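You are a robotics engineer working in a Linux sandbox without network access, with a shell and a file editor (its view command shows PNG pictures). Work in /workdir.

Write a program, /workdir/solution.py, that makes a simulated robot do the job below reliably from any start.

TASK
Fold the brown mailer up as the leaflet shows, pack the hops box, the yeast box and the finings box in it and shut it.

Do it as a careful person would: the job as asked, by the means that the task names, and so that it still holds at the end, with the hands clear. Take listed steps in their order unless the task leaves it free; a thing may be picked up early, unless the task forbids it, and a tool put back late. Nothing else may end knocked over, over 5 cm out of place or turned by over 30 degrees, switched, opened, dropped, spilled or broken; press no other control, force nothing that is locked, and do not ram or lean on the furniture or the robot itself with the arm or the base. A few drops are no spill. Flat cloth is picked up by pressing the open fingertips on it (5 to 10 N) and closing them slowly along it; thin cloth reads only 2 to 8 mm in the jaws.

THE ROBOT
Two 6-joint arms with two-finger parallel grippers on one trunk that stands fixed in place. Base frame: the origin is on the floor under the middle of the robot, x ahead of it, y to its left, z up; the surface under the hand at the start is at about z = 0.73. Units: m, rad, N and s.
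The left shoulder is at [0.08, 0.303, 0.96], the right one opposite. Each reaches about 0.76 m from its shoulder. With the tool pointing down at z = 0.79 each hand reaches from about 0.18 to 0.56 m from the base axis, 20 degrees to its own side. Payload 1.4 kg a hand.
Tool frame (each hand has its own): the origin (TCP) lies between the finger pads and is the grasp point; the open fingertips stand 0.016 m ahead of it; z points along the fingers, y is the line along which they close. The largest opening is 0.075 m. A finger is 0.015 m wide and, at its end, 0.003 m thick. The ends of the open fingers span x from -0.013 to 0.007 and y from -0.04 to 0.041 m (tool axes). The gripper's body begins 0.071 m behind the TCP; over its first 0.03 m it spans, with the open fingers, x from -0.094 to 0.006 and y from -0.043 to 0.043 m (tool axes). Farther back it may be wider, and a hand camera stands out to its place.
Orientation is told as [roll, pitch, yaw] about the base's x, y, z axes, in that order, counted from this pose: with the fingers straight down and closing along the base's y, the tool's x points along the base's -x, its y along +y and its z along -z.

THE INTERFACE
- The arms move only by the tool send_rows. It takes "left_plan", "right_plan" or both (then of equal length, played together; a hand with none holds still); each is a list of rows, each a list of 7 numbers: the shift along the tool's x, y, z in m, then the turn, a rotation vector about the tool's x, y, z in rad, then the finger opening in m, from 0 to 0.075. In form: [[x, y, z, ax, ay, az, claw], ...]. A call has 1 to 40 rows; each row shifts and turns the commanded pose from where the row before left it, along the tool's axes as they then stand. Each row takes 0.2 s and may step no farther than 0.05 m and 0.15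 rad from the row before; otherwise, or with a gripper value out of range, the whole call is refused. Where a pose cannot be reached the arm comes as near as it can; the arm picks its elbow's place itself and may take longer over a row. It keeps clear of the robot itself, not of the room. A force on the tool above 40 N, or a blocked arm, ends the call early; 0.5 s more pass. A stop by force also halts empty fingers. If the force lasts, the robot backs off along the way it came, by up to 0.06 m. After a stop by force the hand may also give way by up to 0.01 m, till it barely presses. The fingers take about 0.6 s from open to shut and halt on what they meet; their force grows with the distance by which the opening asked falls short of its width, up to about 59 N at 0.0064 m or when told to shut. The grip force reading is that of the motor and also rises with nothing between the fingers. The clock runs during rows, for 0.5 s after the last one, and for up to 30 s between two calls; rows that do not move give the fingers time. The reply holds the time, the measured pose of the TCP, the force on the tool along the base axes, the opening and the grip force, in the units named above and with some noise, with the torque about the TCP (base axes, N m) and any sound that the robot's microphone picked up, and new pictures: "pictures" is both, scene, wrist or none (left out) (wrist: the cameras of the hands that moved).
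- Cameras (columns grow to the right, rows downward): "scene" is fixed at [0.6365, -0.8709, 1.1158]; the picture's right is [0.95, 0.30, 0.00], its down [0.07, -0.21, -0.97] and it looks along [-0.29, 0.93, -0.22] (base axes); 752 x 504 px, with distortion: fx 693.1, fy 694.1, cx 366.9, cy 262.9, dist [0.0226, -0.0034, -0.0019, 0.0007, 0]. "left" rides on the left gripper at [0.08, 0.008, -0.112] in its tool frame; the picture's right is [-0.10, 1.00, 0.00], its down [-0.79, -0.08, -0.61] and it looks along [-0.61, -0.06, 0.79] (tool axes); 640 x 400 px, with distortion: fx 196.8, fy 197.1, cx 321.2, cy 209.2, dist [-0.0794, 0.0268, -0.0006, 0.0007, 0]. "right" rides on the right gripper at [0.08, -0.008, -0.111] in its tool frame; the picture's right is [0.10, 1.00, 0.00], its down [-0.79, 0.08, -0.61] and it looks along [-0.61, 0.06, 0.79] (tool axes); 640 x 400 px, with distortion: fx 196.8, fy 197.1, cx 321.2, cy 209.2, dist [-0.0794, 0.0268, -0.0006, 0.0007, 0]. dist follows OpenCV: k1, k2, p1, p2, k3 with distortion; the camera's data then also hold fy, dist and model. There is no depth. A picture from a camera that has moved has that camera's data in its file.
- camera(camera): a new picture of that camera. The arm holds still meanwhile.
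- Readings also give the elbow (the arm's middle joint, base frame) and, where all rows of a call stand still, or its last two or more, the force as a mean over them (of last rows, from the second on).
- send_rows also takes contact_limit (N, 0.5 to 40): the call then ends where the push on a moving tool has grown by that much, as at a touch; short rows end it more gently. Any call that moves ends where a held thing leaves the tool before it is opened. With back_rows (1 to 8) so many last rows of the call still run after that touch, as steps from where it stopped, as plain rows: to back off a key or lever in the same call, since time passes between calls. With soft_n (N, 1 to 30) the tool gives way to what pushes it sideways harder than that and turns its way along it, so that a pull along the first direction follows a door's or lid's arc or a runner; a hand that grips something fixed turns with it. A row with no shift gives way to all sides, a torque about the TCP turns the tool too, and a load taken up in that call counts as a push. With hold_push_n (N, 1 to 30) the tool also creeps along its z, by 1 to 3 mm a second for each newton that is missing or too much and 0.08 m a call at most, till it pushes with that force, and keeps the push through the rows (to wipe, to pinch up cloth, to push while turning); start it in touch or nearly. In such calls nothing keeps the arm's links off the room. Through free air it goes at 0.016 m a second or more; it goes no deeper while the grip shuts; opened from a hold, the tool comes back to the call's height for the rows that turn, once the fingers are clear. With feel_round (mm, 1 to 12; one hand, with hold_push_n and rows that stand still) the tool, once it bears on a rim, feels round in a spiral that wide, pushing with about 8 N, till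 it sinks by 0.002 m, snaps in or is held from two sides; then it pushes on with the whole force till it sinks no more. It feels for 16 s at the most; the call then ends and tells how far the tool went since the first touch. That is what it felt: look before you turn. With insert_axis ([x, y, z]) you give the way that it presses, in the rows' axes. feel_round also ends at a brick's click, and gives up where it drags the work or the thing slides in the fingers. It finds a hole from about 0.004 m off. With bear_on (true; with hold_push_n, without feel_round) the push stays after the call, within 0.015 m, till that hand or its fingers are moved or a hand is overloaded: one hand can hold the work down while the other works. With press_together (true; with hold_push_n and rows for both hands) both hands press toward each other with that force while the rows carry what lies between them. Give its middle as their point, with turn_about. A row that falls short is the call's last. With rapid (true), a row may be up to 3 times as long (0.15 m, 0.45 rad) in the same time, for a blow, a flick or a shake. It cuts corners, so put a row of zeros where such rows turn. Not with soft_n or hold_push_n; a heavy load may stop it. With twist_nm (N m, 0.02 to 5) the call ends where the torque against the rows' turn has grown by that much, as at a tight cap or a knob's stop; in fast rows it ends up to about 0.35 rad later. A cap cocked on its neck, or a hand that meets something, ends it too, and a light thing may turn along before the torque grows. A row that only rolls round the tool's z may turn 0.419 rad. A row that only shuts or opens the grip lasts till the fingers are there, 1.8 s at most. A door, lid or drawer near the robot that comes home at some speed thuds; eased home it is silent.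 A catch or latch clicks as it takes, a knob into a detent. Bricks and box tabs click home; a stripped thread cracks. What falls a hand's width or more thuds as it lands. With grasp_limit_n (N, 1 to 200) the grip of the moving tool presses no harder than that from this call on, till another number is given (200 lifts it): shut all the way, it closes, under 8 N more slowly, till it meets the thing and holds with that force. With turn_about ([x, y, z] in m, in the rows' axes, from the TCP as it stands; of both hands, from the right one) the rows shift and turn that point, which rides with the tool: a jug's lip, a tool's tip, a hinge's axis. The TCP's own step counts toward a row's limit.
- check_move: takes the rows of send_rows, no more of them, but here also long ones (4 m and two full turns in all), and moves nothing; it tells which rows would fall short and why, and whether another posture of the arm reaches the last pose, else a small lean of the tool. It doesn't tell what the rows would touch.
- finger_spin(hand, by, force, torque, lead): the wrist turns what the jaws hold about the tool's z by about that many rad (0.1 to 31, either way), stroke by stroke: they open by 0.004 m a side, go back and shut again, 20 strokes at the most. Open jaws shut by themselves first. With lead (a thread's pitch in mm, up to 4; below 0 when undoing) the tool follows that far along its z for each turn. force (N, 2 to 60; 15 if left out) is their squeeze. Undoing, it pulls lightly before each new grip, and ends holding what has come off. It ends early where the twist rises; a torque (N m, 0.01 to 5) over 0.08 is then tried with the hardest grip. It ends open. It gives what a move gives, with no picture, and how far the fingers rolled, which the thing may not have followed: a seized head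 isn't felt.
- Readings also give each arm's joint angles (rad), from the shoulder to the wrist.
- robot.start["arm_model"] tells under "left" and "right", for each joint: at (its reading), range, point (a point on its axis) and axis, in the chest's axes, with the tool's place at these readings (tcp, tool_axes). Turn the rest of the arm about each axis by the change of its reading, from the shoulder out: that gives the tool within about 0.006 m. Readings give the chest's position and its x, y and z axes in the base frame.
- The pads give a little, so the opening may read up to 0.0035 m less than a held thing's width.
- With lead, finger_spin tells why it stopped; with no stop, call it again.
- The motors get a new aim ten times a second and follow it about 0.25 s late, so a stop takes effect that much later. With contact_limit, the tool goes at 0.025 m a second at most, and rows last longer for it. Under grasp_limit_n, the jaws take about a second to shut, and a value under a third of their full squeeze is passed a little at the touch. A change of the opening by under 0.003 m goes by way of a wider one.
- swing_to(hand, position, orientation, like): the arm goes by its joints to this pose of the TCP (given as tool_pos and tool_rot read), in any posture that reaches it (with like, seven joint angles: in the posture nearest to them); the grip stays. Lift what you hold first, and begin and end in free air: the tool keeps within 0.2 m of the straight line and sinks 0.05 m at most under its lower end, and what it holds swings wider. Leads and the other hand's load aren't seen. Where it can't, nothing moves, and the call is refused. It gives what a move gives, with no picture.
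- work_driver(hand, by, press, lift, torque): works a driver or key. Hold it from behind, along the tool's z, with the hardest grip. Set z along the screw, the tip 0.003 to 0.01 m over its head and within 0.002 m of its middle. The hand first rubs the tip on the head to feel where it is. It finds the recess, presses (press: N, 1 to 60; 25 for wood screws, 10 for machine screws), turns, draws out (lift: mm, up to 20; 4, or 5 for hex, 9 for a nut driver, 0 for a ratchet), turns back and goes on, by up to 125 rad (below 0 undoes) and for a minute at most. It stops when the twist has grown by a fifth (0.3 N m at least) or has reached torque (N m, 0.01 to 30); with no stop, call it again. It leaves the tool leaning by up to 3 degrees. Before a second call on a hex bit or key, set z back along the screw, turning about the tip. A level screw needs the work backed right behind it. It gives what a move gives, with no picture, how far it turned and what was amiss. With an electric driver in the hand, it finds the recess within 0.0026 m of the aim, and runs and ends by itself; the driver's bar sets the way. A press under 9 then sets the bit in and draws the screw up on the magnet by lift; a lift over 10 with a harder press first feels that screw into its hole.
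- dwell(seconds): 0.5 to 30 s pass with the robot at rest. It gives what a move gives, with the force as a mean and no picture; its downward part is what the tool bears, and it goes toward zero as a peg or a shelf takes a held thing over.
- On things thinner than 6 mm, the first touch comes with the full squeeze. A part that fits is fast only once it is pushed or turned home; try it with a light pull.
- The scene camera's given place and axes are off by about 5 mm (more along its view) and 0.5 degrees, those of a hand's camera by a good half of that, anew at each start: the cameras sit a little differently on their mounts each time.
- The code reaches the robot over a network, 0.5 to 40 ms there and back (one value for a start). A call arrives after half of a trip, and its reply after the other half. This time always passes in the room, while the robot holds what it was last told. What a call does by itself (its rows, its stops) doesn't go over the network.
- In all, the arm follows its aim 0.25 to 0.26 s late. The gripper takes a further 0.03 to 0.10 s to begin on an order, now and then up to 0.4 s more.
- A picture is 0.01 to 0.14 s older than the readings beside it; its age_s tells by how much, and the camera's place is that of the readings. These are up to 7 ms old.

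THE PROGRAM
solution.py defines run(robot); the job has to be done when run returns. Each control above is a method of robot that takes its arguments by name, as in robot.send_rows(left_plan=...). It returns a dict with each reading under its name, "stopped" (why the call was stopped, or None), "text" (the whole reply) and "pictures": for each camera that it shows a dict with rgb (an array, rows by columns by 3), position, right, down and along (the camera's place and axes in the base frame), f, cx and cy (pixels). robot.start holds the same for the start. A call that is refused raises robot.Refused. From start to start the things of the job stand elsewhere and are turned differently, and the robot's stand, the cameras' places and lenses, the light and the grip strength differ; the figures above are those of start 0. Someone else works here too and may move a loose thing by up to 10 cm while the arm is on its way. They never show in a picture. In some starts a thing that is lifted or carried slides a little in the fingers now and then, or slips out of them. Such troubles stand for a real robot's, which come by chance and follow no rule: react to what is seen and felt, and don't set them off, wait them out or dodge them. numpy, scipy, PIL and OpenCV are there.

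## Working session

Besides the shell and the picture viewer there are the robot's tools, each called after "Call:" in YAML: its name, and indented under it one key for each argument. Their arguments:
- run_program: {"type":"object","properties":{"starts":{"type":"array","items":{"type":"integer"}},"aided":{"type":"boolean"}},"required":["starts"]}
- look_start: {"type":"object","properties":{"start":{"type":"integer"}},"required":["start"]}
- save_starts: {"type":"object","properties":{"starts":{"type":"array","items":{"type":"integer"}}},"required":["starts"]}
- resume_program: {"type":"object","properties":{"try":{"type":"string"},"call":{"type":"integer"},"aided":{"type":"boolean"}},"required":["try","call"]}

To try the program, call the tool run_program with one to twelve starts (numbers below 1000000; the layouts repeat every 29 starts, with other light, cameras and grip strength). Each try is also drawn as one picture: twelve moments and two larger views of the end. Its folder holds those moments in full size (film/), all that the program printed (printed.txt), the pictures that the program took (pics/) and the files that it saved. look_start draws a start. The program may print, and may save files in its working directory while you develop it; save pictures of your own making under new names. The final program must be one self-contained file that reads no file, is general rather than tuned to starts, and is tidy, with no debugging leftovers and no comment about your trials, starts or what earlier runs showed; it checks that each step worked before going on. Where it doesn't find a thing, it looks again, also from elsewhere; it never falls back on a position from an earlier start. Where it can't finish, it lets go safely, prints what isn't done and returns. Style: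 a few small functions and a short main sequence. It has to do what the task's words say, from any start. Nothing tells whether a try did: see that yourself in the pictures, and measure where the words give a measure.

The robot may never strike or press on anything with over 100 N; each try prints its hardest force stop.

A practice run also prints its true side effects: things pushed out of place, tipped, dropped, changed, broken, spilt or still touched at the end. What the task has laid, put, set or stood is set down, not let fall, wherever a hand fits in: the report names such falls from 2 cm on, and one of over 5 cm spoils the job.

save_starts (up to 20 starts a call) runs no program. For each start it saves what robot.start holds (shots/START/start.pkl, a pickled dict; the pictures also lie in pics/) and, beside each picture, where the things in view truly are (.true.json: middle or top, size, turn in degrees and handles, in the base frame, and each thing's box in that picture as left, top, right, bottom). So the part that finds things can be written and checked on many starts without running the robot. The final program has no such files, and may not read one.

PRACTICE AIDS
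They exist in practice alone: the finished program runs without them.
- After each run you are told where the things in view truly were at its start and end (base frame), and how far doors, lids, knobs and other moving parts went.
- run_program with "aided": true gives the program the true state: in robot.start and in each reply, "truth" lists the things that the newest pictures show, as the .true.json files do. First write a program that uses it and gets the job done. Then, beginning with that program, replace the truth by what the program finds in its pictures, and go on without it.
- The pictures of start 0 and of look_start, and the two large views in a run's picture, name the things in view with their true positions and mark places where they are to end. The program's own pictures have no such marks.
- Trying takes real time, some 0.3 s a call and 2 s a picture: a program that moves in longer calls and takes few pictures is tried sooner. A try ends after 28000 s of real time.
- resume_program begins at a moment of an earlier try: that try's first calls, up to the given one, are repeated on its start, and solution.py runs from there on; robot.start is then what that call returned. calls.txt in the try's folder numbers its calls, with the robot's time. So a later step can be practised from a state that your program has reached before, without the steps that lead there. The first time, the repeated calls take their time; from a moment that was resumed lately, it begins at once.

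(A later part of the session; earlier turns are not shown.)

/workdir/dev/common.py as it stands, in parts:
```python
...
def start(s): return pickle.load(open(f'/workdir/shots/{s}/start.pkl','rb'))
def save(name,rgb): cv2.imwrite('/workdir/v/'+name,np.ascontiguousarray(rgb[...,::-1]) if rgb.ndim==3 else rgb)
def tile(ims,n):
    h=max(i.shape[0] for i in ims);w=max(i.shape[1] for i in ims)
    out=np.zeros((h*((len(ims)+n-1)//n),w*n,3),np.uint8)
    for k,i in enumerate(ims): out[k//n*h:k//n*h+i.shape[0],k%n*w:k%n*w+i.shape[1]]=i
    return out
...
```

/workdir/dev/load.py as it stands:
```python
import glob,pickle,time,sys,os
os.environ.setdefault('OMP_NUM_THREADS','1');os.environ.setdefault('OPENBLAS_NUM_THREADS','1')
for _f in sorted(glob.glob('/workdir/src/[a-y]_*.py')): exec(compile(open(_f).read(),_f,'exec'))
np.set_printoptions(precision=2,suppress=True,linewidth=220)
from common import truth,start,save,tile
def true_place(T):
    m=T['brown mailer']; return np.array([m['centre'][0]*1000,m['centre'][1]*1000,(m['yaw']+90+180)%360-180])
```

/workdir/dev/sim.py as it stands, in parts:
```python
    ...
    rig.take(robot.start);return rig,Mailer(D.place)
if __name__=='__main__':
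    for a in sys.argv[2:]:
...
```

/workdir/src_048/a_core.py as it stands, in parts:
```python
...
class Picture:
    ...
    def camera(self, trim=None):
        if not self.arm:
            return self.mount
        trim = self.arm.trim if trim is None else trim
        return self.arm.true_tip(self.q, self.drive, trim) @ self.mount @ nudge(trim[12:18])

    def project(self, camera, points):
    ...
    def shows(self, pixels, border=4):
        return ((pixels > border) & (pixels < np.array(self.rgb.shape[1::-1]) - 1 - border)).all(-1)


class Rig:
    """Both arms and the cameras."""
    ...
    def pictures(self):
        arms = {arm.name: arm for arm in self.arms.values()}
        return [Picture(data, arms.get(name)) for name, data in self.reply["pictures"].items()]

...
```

```bash
cd /workdir/dev; cat > t9.py <<'E'
from load import *
class R: pass
def rig_of(s):
    r=R();r.start=start(s);return Rig(r)
def top(p,step=4,z=0,cam=None):
    x,y=np.meshgrid(np.arange(950,0,-step),np.arange(650,-650,-step),indexing='ij');X=np.stack([x,y,0*x+z],-1).astype(float);cam=p.camera() if cam is None else cam
    q=p.project(cam,X).astype(np.float32);ok=p.shows(q)&((X-cam[:3,3])@cam[:3,2]>20)
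    return cv2.remap(p.rgb,q[...,0],q[...,1],cv2.INTER_LINEAR)*ok[...,None]
if __name__=='__main__':
    ims=[]
    for s in range(29):
        P=rig_of(s).pictures();im=top([p for p in P if p.arm and p.arm.side==eval(sys.argv[1])][0]).astype(np.uint8)
        cv2.putText(im,str(s),(4,16),0,.6,(255,255,0),2)
        for x in (200,600,700): cv2.line(im,(150,(950-x)//4),(175,(950-x)//4),(255,0,0),1)
        ims.append(im)
    save('a.png',tile(ims,6))
E
python t9.py -1
```

```text
(no output)
```

View /workdir/v/a.png

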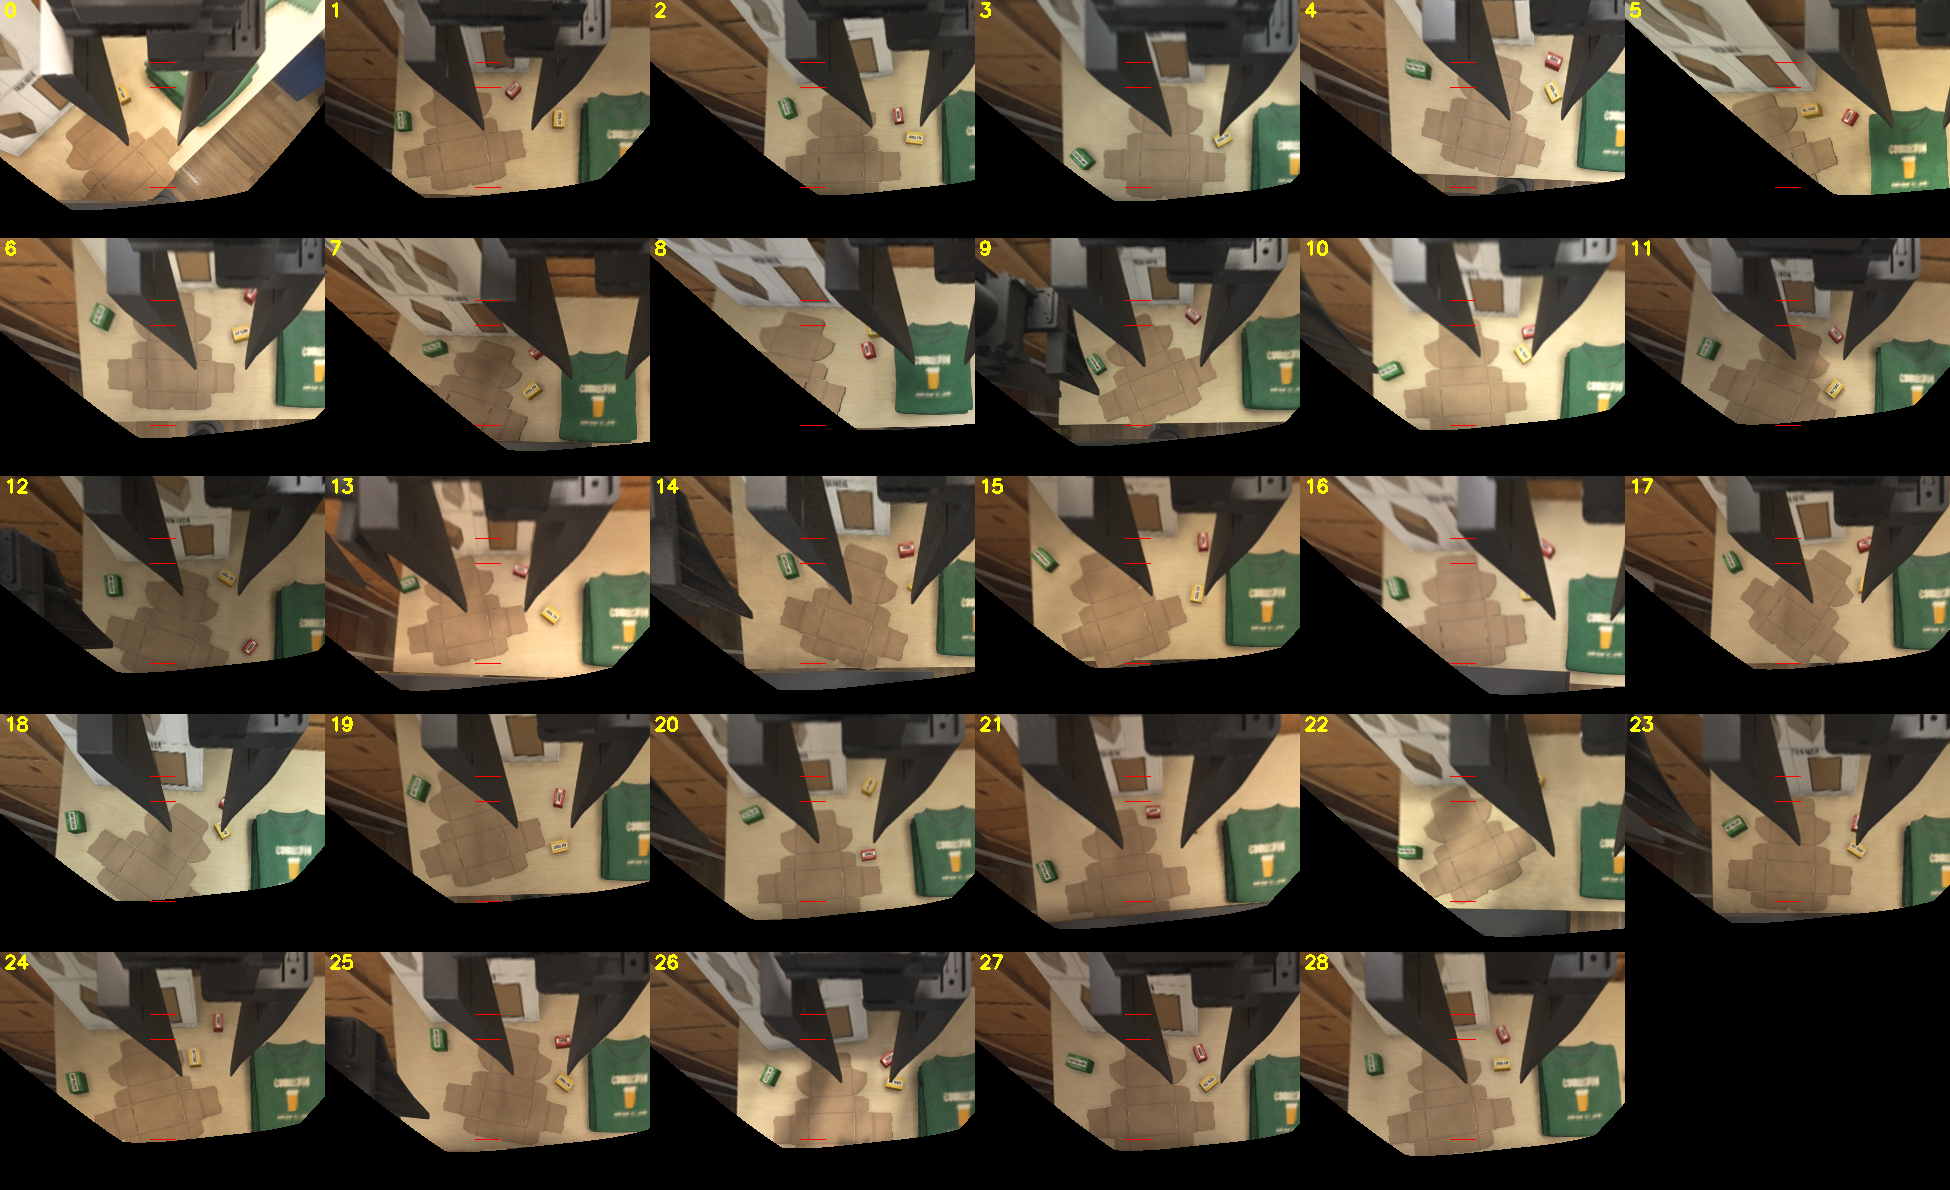

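```bash
cd /workdir && ls . src dev && wc -l src/*.py && cat mk
```

```text
.:
__pycache__
cache
dev
mk
pics
runs
shots
solution.py
src
src_048
start0
v

dev:
an1.py
an2.py
an3.py
an4.py
an5.py
an6.py
an7.py
common.py
e1.py
e2.py
e3.py
e4.py
e5.py
e6.py
e7.py
e8.py
ed.py
fit0.py
fk.txt
geo.py
kin.py
lib0.py
load.py
par
pics.py
shot.py
sim.py
t1.py
t2.py
t3.py
t4.py
t5.py
t6.py
t7.py
t8.py
t9.py
tr.py
x1.py
x10.py
x11.py
x12.py
x13.py
x14.py
x15.py
x16.py
x17.py
x2.py
x3.py
x4.py
x5.py
x6.py
x7.py
x8.py
x9.py

src:
a_core.py
b_card.py
c_survey.py
d_moves.py
e_fold.py
f_pack.py
g_shut.py
z_dev.py
  274 src/a_core.py
  213 src/b_card.py
   21 src/c_survey.py
   55 src/d_moves.py
  231 src/e_fold.py
   37 src/f_pack.py
   76 src/g_shut.py
   64 src/z_dev.py
  971 total
#!/bin/bash
cat /workdir/src/[a-z]_*.py /workdir/dev/$1.py > /workdir/solution.py; python -m py_compile /workdir/solution.py
```

```bash
cd /workdir && cat src/a_core.py src/b_card.py
```

```text
"""Fold the brown mailer, pack the three boxes in it and shut it.

Lengths are in mm and angles in degrees, except for joints (rad). The mailer's own axes are
u (toward the lid), v (to the left) and z (up from the table), from the middle of its base.
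A side is +1 for left and -1 for right; most moves are written for the left and mirrored.
"""
import cv2
import numpy as np
from scipy.ndimage import map_coordinates
from scipy.optimize import least_squares
from scipy.spatial.transform import Rotation

LEFT, RIGHT = SIDES = (1, -1)
SIDE_NAME = {LEFT: "left", RIGHT: "right"}
TABLE_HEIGHT = 730.0


class Trouble(Exception):
    """A step that could not be brought to its end."""


# ---------------------------------------------------------------- geometry

def frame(origin=(0, 0, 0), axes=np.eye(3)):
    matrix = np.eye(4)
    matrix[:3, :3], matrix[:3, 3] = axes, origin
    return matrix


def turned(vector):
    return cv2.Rodrigues(np.asarray(vector, float))[0]


def nudge(six):
    """The frame of a shift (first three numbers) and a rotation vector (last three)."""
    return frame(six[:3], turned(six[3:]))


def on_table(x, y, yaw):
    return frame((x, y, 0), turned((0, 0, np.radians(yaw))))


def carry(matrix, points):
    return np.asarray(points, float) @ matrix[:3, :3].T + matrix[:3, 3]


def difference(start, end):
    """Shift and rotation vector that lead from one frame to another, in the axes of the first."""
    step = np.linalg.inv(start) @ end
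    return np.r_[step[:3, 3], Rotation.from_matrix(step[:3, :3]).as_rotvec()]


def cos(degrees):
    return np.cos(np.radians(degrees))


def sin(degrees):
    return np.sin(np.radians(degrees))


def blend(key, table):
    """The values of a table, interpolated between its keys."""
    return [np.interp(key, list(table), column) for column in zip(*table.values())]


def in_mm(position):
    """A position as the robot tells it, in mm and counted from the table top."""
    return np.asarray(position, float) * 1000 - (0, 0, TABLE_HEIGHT)


# ---------------------------------------------------------------- arms

FINGERS_DOWN = np.diag([-1.0, 1.0, -1.0])
TIP_TO_TCP = frame((0, 0, -16))
WRIST_TO_TIP = np.array([44, 0, 182.5])
JOINT_LOW = np.array([-2.583, -1.536, 0.45, -1.536, 0.035, -2.059])
JOINT_HIGH = np.array([3.019, 2.059, 3.054, 1.536, 3.107, 2.059])
STIFFNESS = np.array([300, 300, 300, 20, 20, 10]) * 1000
FRICTION_LAG = np.array([0.5, 3, 1.5, 8, 7.5, 11]) / 1000
# Errors of an arm: joint offsets, place of its foot, place of its camera, sag and backlash.
TRIM_USUAL = np.r_[np.zeros(18), 4, 2, 8, 4, 2, 2, -1.3, -1, 0, -2.2, -2.1, -3.5] / 1000
TRIM_SPREAD = np.r_[0.02, 0.015, 0.015, [0.04] * 3, 12, 8, 6, 0.006, 0.006, 1e-4, [3] * 3, [0.006] * 3,
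                    [0.008] * 4, [0.002] * 2, [0.001] * 6]


def hand_axes(yaw, lean, pitch):
    """Yaw turns the jaws, lean tilts the pads, and pitch swings the fingers in the pads' plane."""
    return Rotation.from_euler("ZXY", (yaw, lean, pitch), degrees=True).as_matrix() @ FINGERS_DOWN


def hand_frame(stop):
    """The fingertips' frame at a stop: x, y, z, yaw, lean, pitch, opening and the push (N) along x, y, z."""
    return frame(stop[:3], hand_axes(*stop[3:6]))


def opened(stop, opening):
    return np.r_[stop[:6], opening, stop[7:]]


def at_height(stop, z):
    """The same stop at another height, in free air."""
    return np.r_[stop[:2], z, stop[3:7], 0, 0, 0]


class Arm:
    """Kinematics of one arm, with the errors of its readings."""

    def __init__(self, side, reply):
        self.side, self.name = side, SIDE_NAME[side]
        self.foot = frame((60, 300 * side, 960 - TABLE_HEIGHT))
        self.trim = TRIM_USUAL.copy()
        self.drive = np.zeros(6)
        self.read(reply)
        self.restart(self.opening)

    def forward(self, q):
        """The fingertips' frame at these joint angles, seen from the arm's foot."""
        links = (((0, 0, 0), (0, 0, -self.side * q[0])), ((20, 0, 0), (0, q[1], 0)),
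                 ((0, 0, 264), (0, q[2], 0)), ((-60, 0, 245), (0, q[3], 0)),
                 ((0, 0, 74), (self.side * (np.pi / 2 - q[4]), 0, 0)), ((0, 0, 0), (0, 0, -self.side * q[5])))
        place, axes = np.zeros(3), np.eye(3)
        for offset, rotation in links:
            place, axes = place + axes @ offset, axes @ turned(rotation)
        return frame(place + axes @ WRIST_TO_TIP, axes)

    def inverse(self, tip):
        """The joint angles for a fingertip frame that is given from the arm's foot."""
        wrist, fingers, up = carry(tip, -WRIST_TO_TIP), tip[:3, 2], np.array([0, 0, 1.0])
        heading = np.arctan2(wrist[1], wrist[0])
        out = np.array([np.cos(heading), np.sin(heading), 0])
        sideways = np.arcsin(np.clip(fingers @ np.cross(up, out), -1, 1))
        dip = np.arctan2(fingers @ out, fingers[2]) % (2 * np.pi)
        reach, height = wrist @ out - 20 - 74 * np.sin(dip), wrist[2] - 74 * np.cos(dip)
        upper, fore, kink = 264, np.hypot(60, 245), np.arctan2(60, 245)
        bend = np.arccos(np.clip((reach ** 2 + height ** 2 - upper ** 2 - fore ** 2) / (2 * upper * fore), -1, 1))
        shoulder = np.arctan2(reach, height) - np.arctan2(fore * np.sin(bend), upper + fore * np.cos(bend))
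        unrolled = out * np.cos(dip) - up * np.sin(dip)
        roll = np.arctan2(np.cross(unrolled, tip[:3, 0]) @ fingers, unrolled @ tip[:3, 0])
        return np.array([-self.side * heading, shoulder, bend + kink, dip - shoulder - bend - kink,
                         np.pi / 2 + self.side * sideways, -self.side * roll])

    @staticmethod
    def joint_errors(q, drive, trim):
        dip = q[1] + q[2] + q[3]
        load = np.array([np.sin(q[1]), np.sin(q[1] + q[2]), np.sin(dip), -np.cos(q[4]) * np.cos(dip)])
        sag = trim[18:22] * load + np.r_[0, 0, trim[22:24]] * np.tanh(25 * load)
        return trim[:6] + np.r_[0, sag, 0] + trim[24:] * drive

    def true_tip(self, q, drive, trim):
        return self.foot @ nudge(trim[6:12]) @ self.forward(q + self.joint_errors(q, drive, trim))

    def joints_for(self, stop):
        """The joint readings at which the fingertips truly are at a stop."""
        q = self.inverse(np.linalg.inv(self.foot @ nudge(self.trim[6:12])) @ hand_frame(stop))
        return q - self.joint_errors(q, self.drive, self.trim)

    def give(self, q, push):
        """How far the soft joints give when the fingertips push with this force."""
        if not push.any():
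            return 0
        levers = np.array([self.forward(q + step)[:3, 3] for step in np.eye(6) / 1000]) - self.forward(q)[:3, 3]
        return levers * 1000 @ push / STIFFNESS

    def room(self, stop):
        """How far (rad) the joints stay from their limits at a stop."""
        q = self.joints_for(stop)
        return min((q - JOINT_LOW).min(), (JOINT_HIGH - q).min())

    def read(self, reply):
        axes = Rotation.from_euler("xyz", reply[self.name + "_tool_rot"]).as_matrix() @ FINGERS_DOWN
        self.told = frame(in_mm(reply[self.name + "_tool_pos"]), axes) @ np.linalg.inv(TIP_TO_TCP)
        self.q = self.inverse(np.linalg.inv(self.foot) @ self.told)
        self.opening = reply[self.name + "_gripper_width"] * 1000

    @property
    def tip(self):
        return self.true_tip(self.q, self.drive, self.trim)

    def restart(self, opening):
        """Count the next rows from where the arm stands."""
        angles = Rotation.from_matrix(self.tip[:3, :3] @ FINGERS_DOWN).as_euler("ZXY", degrees=True)
        self.stop = np.r_[self.tip[:3, 3], angles, opening, 0, 0, 0]
        self.aim, self.sent = self.q, self.told @ TIP_TO_TCP

    def row(self, stop):
        """The row that leads on to a stop, aimed ahead by what the push and the joints' friction take."""
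        q = self.joints_for(stop)
        self.drive = np.clip(self.drive + (q - self.aim) / 0.004, -1, 1)
        target = self.foot @ self.forward(q + FRICTION_LAG * self.drive + self.give(q, stop[7:])) @ TIP_TO_TCP
        step = difference(self.sent, target)
        self.stop, self.aim, self.sent = stop, q, target
        return np.r_[step[:3] / 1000, step[3:], np.clip(stop[6], 0, 75) / 1000].tolist()


class Picture:
    """A picture, with the camera's place as well as it is known."""

    def __init__(self, data, arm=None):
        self.rgb, self.arm = np.asarray(data["rgb"]), arm
        self.lens = np.array([[data["f"], 0, data["cx"]], [0, data.get("fy", data["f"]), data["cy"]], [0, 0, 1.0]])
        self.distortion = np.array(data.get("dist", np.zeros(5)), float)
        self.mount = frame(in_mm(data["position"]), np.array([data["right"], data["down"], data["along"]]).T)
        self.logs = np.log(cv2.GaussianBlur(self.rgb.astype(np.float32), (0, 0), 0.7) + 6)
        if arm:
            self.mount = np.linalg.inv(arm.told) @ self.mount
            self.q, self.drive, self.opening = arm.q, arm.drive, arm.opening

    def camera(self, trim=None):
        if not self.arm:
            return self.mount
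        trim = self.arm.trim if trim is None else trim
        return self.arm.true_tip(self.q, self.drive, trim) @ self.mount @ nudge(trim[12:18])

    def project(self, camera, points):
        seen = (points - camera[:3, 3]) @ camera[:3, :3]
        depth = np.maximum(seen[..., 2], 1.0)
        x, y = seen[..., 0] / depth, seen[..., 1] / depth
        k1, k2, p1, p2, k3 = self.distortion
        r = np.minimum(x * x + y * y, 6.0)
        gain = 1 + r * (k1 + r * (k2 + r * k3))
        x, y = x * gain + 2 * p1 * x * y + p2 * (r + 2 * x * x), y * gain + p1 * (r + 2 * y * y) + 2 * p2 * x * y
        return np.stack([x, y], -1) * np.diag(self.lens)[:2] + self.lens[:2, 2]

    def shows(self, pixels, border=4):
        return ((pixels > border) & (pixels < np.array(self.rgb.shape[1::-1]) - 1 - border)).all(-1)


class Rig:
    """Both arms and the cameras."""

    def __init__(self, robot):
        self.robot, self.reply = robot, robot.start
        self.arms = {side: Arm(side, robot.start) for side in SIDES}

    def take(self, reply):
        self.reply = reply
        for arm in self.arms.values():
            arm.read(reply)

    def pictures(self):
        arms = {arm.name: arm for arm in self.arms.values()}
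        return [Picture(data, arms.get(name)) for name, data in self.reply["pictures"].items()]

    def move(self, ways, speed=200, pictures="none", **options):
        """Lead each hand through its stops (ways: side -> stops), in step. False if that was cut short."""
        plans = {side: [] for side in ways}
        for stops in zip(*ways.values()):
            legs = [(side, self.arms[side].stop, np.asarray(stop, float)) for side, stop in zip(ways, stops)]
            count = int(max(max(np.linalg.norm((b - a)[:3]) / (0.2 * speed), np.abs(b - a)[3:6].sum() / 7)
                            + np.abs(b - a)[7:] @ (0.3, 0.3, 0.1)
                            for _, a, b in legs)) + 1
            for side, a, b in legs:
                for k in range(1, count + 1):
                    plans[side].append(self.arms[side].row(opened(a + (b - a) * k / count, b[6])))
        total = len(next(iter(plans.values())))
        for first in range(0, total, 40):
            rows = {SIDE_NAME[side] + "_plan": plan[first:first + 40] for side, plan in plans.items()}
            self.take(self.robot.send_rows(pictures=pictures if first + 40 >= total else "none", **rows, **options))
            if self.reply["stopped"] or "out of reach" in self.reply["text"]:
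                for side in ways:
                    self.arms[side].restart(self.arms[side].stop[6])
                return False
        return True

    def swing(self, side, stop):
        """Go to a stop in free air by the joints; this also fixes the pose that rows count from."""
        arm = self.arms[side]
        arm.row(opened(stop, arm.stop[6]))
        position = (arm.sent[:3, 3] + (0, 0, TABLE_HEIGHT)) / 1000
        angles = Rotation.from_matrix(arm.sent[:3, :3] @ FINGERS_DOWN).as_euler("xyz")
        self.take(self.robot.swing_to(hand=arm.name, position=position.tolist(), orientation=angles.tolist()))

    def wait(self, seconds):
        self.take(self.robot.dwell(seconds=seconds))


# ---------------------------------------------------------------- the mailer

def both_halves(half):
    return half + [(u, -v) for u, v in half[::-1]]


def cut_panels():
    """Each panel of the blank: its parent, a point of its crease, the way it extends, its outline."""
    panels = {
        "base": (None, (0, 0), (1, 0), both_halves([(61.4, 98.3), (-61.4, 98.3)])),
        "front": ("base", (-61.4, 0), (-1, 0), both_halves([(-61.4, 95), (-130.3, 95)])),
        "back": ("base", (61.4, 0), (1, 0), both_halves([(61.4, 95), (130.4, 95)])),
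        "lid": ("back", (130.4, 0), (1, 0), both_halves([(130.4, 87), (250.1, 87)])),
        "tuck": ("lid", (250.1, 0), (1, 0), both_halves([(250.1, 83), (292, 82), (302, 79), (309, 72), (312, 62)]))}
    ear = [(64.5, 95), (64.5, 150), (68, 153.5), (113, 153.5), (126.5, 131), (129.5, 95)]
    inner = [(58, 174.3), (55.5, 242), (44, 242), (43, 245.5), (22, 245.5), (21, 242)]
    wing = [(134, 87), (137, 106), (146, 120), (162, 135), (182, 148), (222, 148), (243, 87)]
    for side in SIDES:
        for name, parent, crease, outline in (
                ("front ear", "front", 95, [(-u, v) for u, v in ear]),
                ("back ear", "back", 95, ear),
                ("outer", "base", 98.3, [(62, 98.3), (62, 167.3), (-62, 167.3), (-62, 98.3)]),
                ("top", ("outer", side), 167.3, [(58, 167.3), (58, 174.3), (-58, 174.3), (-58, 167.3)]),
                ("inner", ("top", side), 174.3, inner + [(-u, v) for u, v in inner[::-1]]),
                ("wing", "lid", 87, wing)):
            panels[name, side] = parent, (0, crease * side), (0, side), [(u, v * side) for u, v in outline]
    return panels


def rim_of(outline, spacing=5):
    """Points along an outline and the outward direction at each."""
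    corners = np.array(outline, float)
    sense = np.sign(cv2.contourArea(corners.astype(np.float32), oriented=True))
    points, normals = [], []
    for a, b in zip(corners, np.roll(corners, -1, 0)):
        length = np.linalg.norm(b - a)
        count = int(length / spacing) if length > 7.5 else 0
        for k in range(count):
            points.append((*(a + (b - a) * (k + 0.5) / count), 1.5))
            normals.append(np.array([b[1] - a[1], a[0] - b[0], 0]) * sense / length)
    return np.array(points), np.array(normals)


PANELS = cut_panels()
RIMS = {name: rim_of(panel[3]) for name, panel in PANELS.items()}
HULLS = {name: rim_of(cv2.convexHull(np.float32(panel[3]))[:, 0], 7.5) for name, panel in PANELS.items()}
HULLS = {name: np.unique(np.c_[n, (p * n).sum(1)].round(4), axis=0) for name, (p, n) in HULLS.items()}


class Mailer:
    """Where the mailer lies (x, y, yaw) and how far each crease is folded."""

    def __init__(self, place, folds=None):
        self.place = np.array(place, float)
        self.folds = dict(folds or dict.fromkeys(PANELS, 0.0))

    def frames(self):
        """For each panel, the frame that takes it from the flat blank to where it is."""
        frames = {None: on_table(*self.place)}
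        for name, (parent, crease, way, _) in PANELS.items():
            axes = turned(np.radians(self.folds[name]) * np.array([way[1], -way[0], 0]))
            pivot = np.array([*crease, 1.5])
            frames[name] = frames[parent] @ frame(pivot - axes @ pivot, axes)
        del frames[None]
        return frames

    def rims(self):
        """Points on the panels' rims, with the outward direction and the face's normal at each."""
        parts = [(carry(matrix, RIMS[name][0]), RIMS[name][1] @ matrix[:3, :3].T,
                  np.tile(matrix[:3, 2], (len(RIMS[name][0]), 1))) for name, matrix in self.frames().items()]
        return [np.concatenate(column) for column in zip(*parts)]

    def hit(self, eye, points):
        """Whether the ray from the eye through each point meets card."""
        met = np.zeros(len(points), bool)
        for name, matrix in self.frames().items():
            start, rays = carry(np.linalg.inv(matrix), eye), (points - eye) @ matrix[:3, :3]
            reach = (1.5 - start[2]) / (rays[:, 2] + 1e-9)
            spots = start + rays * reach[:, None]
            met |= (reach > 0) & (spots @ HULLS[name][:, :3].T < HULLS[name][:, 3] + 0.5).all(1)
        return met

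    def stop(self, side, u, v, z, yaw=0, lean=0, pitch=0, opening=0, finger=0, push=(0, 0, 0)):
        """A stop for a hand, given for the left side in the mailer's axes and mirrored for the right.

        With finger +1 or -1 the place is that of the pad on the hand's +y or -y side."""
        middle = np.array([u, v, z]) - hand_axes(yaw, lean, pitch)[:, 1] * finger * opening / 2
        place = carry(on_table(*self.place), middle * (1, side, 1))
        force = on_table(*self.place)[:3, :3] @ np.multiply(push, (1, side, 1))
        return np.r_[place, self.place[2] + yaw * side, lean * side, pitch, opening, force]

    def stop_on(self, side, folds, point, angles, opening=0, finger=0, push=(0, 0, 0)):
        """A stop that is given on the flat blank and goes along with the last of these folded panels."""
        folds = {name if name in PANELS else (name, LEFT): angle for name, angle in folds.items()}
        panel = Mailer((0, 0, 0), dict.fromkeys(PANELS, 0) | folds).frames()[list(folds)[-1]]
        axes = panel[:3, :3] @ hand_axes(*angles) @ FINGERS_DOWN
        return self.stop(side, *carry(panel, point), *Rotation.from_matrix(axes).as_euler("ZXY", degrees=True),
                         opening, finger, push)


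# ---------------------------------------------------------------- seeing the card

class Edges:
    """The mailer's outline against the table, sought in a picture near where it is expected."""

    def __init__(self, picture, camera, mailer, search):
        points, outward, faces = mailer.rims()
        eye = camera[:3, 3]
        along = np.cross(outward, faces)
        beyond = np.cross(along, points - eye)
        beyond *= (np.sign((beyond * outward).sum(1)) / np.linalg.norm(beyond, axis=1))[:, None]
        offsets = faces * 1.5 * np.sign((faces * beyond).sum(1))[:, None]
        points = points + offsets
        pixels = picture.project(camera, points)
        chosen = np.flatnonzero(picture.shows(pixels))
        scale = np.linalg.norm(points - eye, axis=1)[:, None] / picture.lens[0, 0]
        for margin in (1, 4):
            chosen = chosen[~mailer.hit(eye, (points + beyond * margin * scale)[chosen])]
        points, pixels = points[chosen], pixels[chosen]
        across = (picture.project(camera, points + along[chosen]) - pixels)[:, ::-1] * (1, -1)
        sense = np.sign(((picture.project(camera, points + beyond[chosen]) - pixels) * across).sum(1))
        across *= (sense / (np.linalg.norm(across, axis=1) + 1e-9))[:, None]
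        shift, found = self.seek(picture, pixels, across, search)
        self.picture, self.expected, self.index = picture, chosen, chosen[found]
        self.offsets, self.across = offsets[self.index], across[found]
        self.pixels = (pixels + shift[:, None] * across)[found]

    @staticmethod
    def seek(picture, pixels, across, search):
        """Along each line, the sharpest step from the darker, redder card to the table."""
        steps = np.arange(-search - 4, search + 4.01, 0.5)
        spots = pixels[:, None] + steps[None, :, None] * across[:, None]
        red, green, blue = (map_coordinates(picture.logs[..., k], [spots[..., 1], spots[..., 0]], order=1,
                                            mode="nearest") for k in range(3))
        warmth, redness = red - blue, red - green
        likely = (warmth[:, 16:] > 0.2) & (warmth[:, :-16] > 0.25) & (redness[:, :-16] - redness[:, 16:] > 0.03)
        slope = green[:, 10:-6] - green[:, 6:-10]
        rows, best = np.arange(len(pixels)), np.where(likely, slope, 0)[:, 1:-1].argmax(1) + 1
        before, peak, after = slope[rows, best - 1], slope[rows, best], slope[rows, best + 1]
        fine = np.clip(0.25 * (before - after) / (before - 2 * peak + after - 1e-9), -0.25, 0.25)
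        return steps[8:-8][best] + fine, likely[rows, best] & (peak > 0.06)

    def misses(self, camera, points):
        """How far (pixels) the rim points are from the edges that were found."""
        pixels = self.picture.project(camera, points[self.index] + self.offsets)
        return ((pixels - self.pixels) * self.across).sum(1)


def robust_fit(misses, values, usual, spread, noise, outlier=1, rounds=4):
    """Values that make the misses small, heeding outliers little, and their covariance."""
    for _ in range(rounds):
        now = misses(values)
        slopes = np.array([(misses(values + step) - now) / step.sum() for step in np.diag(spread * 1e-3)]).T
        weights = 1 / (noise ** 2 + (now / outlier) ** 2)
        covariance = np.linalg.inv(slopes.T @ (slopes * weights[:, None]) + np.diag(spread ** -2.0))
        values = values - covariance @ (slopes.T @ (weights * now) + (values - usual) / spread ** 2)
    return values, covariance


def place_camera(picture, mailer):
    """Where the camera truly is, going by the flat blank: its frame, the covariance, the edges that agree."""
    camera, points, error = picture.camera(), mailer.rims()[0], np.zeros(6)
    for search in (24, 16, 10, 6, 4, 3):
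        edges = Edges(picture, camera @ nudge(error), mailer, search)
        spread = np.r_[[12] * 3, [0.05] * 3] * (0.45 if search > 6 else 1)
        error, covariance = robust_fit(lambda x: edges.misses(camera @ nudge(x), points), error, 0, spread,
                                       max(0.5, search / 6), rounds=6)
    camera = camera @ nudge(error)
    return camera, covariance, int((np.abs(edges.misses(camera, points)) < 1).sum())


def finger_marks(picture):
    """Points on the fingertips, in the hand's frame, with the pixels at which they show."""
    for finger in (1, -1):
        mark = np.array([7.2, finger * (picture.opening / 2 + 1.1), -3])
        x, y = np.round(picture.project(picture.mount, mark)).astype(int) - 14
        crop = cv2.resize(picture.rgb[y:y + 28, x:x + 28].max(2).astype(np.float32), None, fx=5, fy=5,
                          interpolation=cv2.INTER_CUBIC)
        dark, light = np.percentile(crop[-20:], 8), np.median(crop[:50])
        mask = crop < (dark + light) / 2
        top = np.argmax(mask.sum(1) >= 6)
        if light > 2 * dark and 5 < top < 120 and 6 <= mask[top + 6].sum() < 40:
            yield mark, np.array([x, y]) + (np.array([np.flatnonzero(mask[top + 6]).mean(), top]) - 2) / 5


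def calibrate(rig, mailer, sightings):
    """Fit both arms' errors and the blank's place to pictures of the flat blank.

    A sighting is a picture, the camera's frame in the mailer's axes and that frame's covariance."""
    arms, size = list(rig.arms.values()), len(TRIM_USUAL)
    slack = np.diag(np.r_[[0.4] * 3, [0.0015] * 3] ** 2)
    weights = [np.linalg.cholesky(np.linalg.inv(4 * covariance + slack)).T for _, _, covariance in sightings]
    marks = [(picture, *mark) for picture, _, _ in sightings if picture.opening > 70 for mark in finger_marks(picture)]

    def misses(values):
        trims = {arm: TRIM_USUAL + TRIM_SPREAD * values[k * size:(k + 1) * size] for k, arm in enumerate(arms)}
        blank = on_table(*(mailer.place + values[-3:]))
        views = [weight @ difference(blank @ camera, picture.camera(trims[picture.arm]))
                 for (picture, camera, _), weight in zip(sightings, weights)]
        tips = [(picture.project(picture.mount @ nudge(trims[picture.arm][12:18]), mark) - pixel) / 0.5
                for picture, mark, pixel in marks]
        return np.concatenate(views + tips)

    values = np.concatenate([(arm.trim - TRIM_USUAL) / TRIM_SPREAD for arm in arms] + [np.zeros(3)])
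    for outlier in (30, 6, 3, 2.5):
        values, _ = robust_fit(misses, values, 0, np.r_[np.ones(2 * size), 50, 50, 10], 1, outlier, rounds=1)
    for k, arm in enumerate(arms):
        arm.trim = TRIM_USUAL + TRIM_SPREAD * values[k * size:(k + 1) * size]
    quality = np.median(np.abs(misses(values)))
    mailer.place += values[-3:]
    return quality
```

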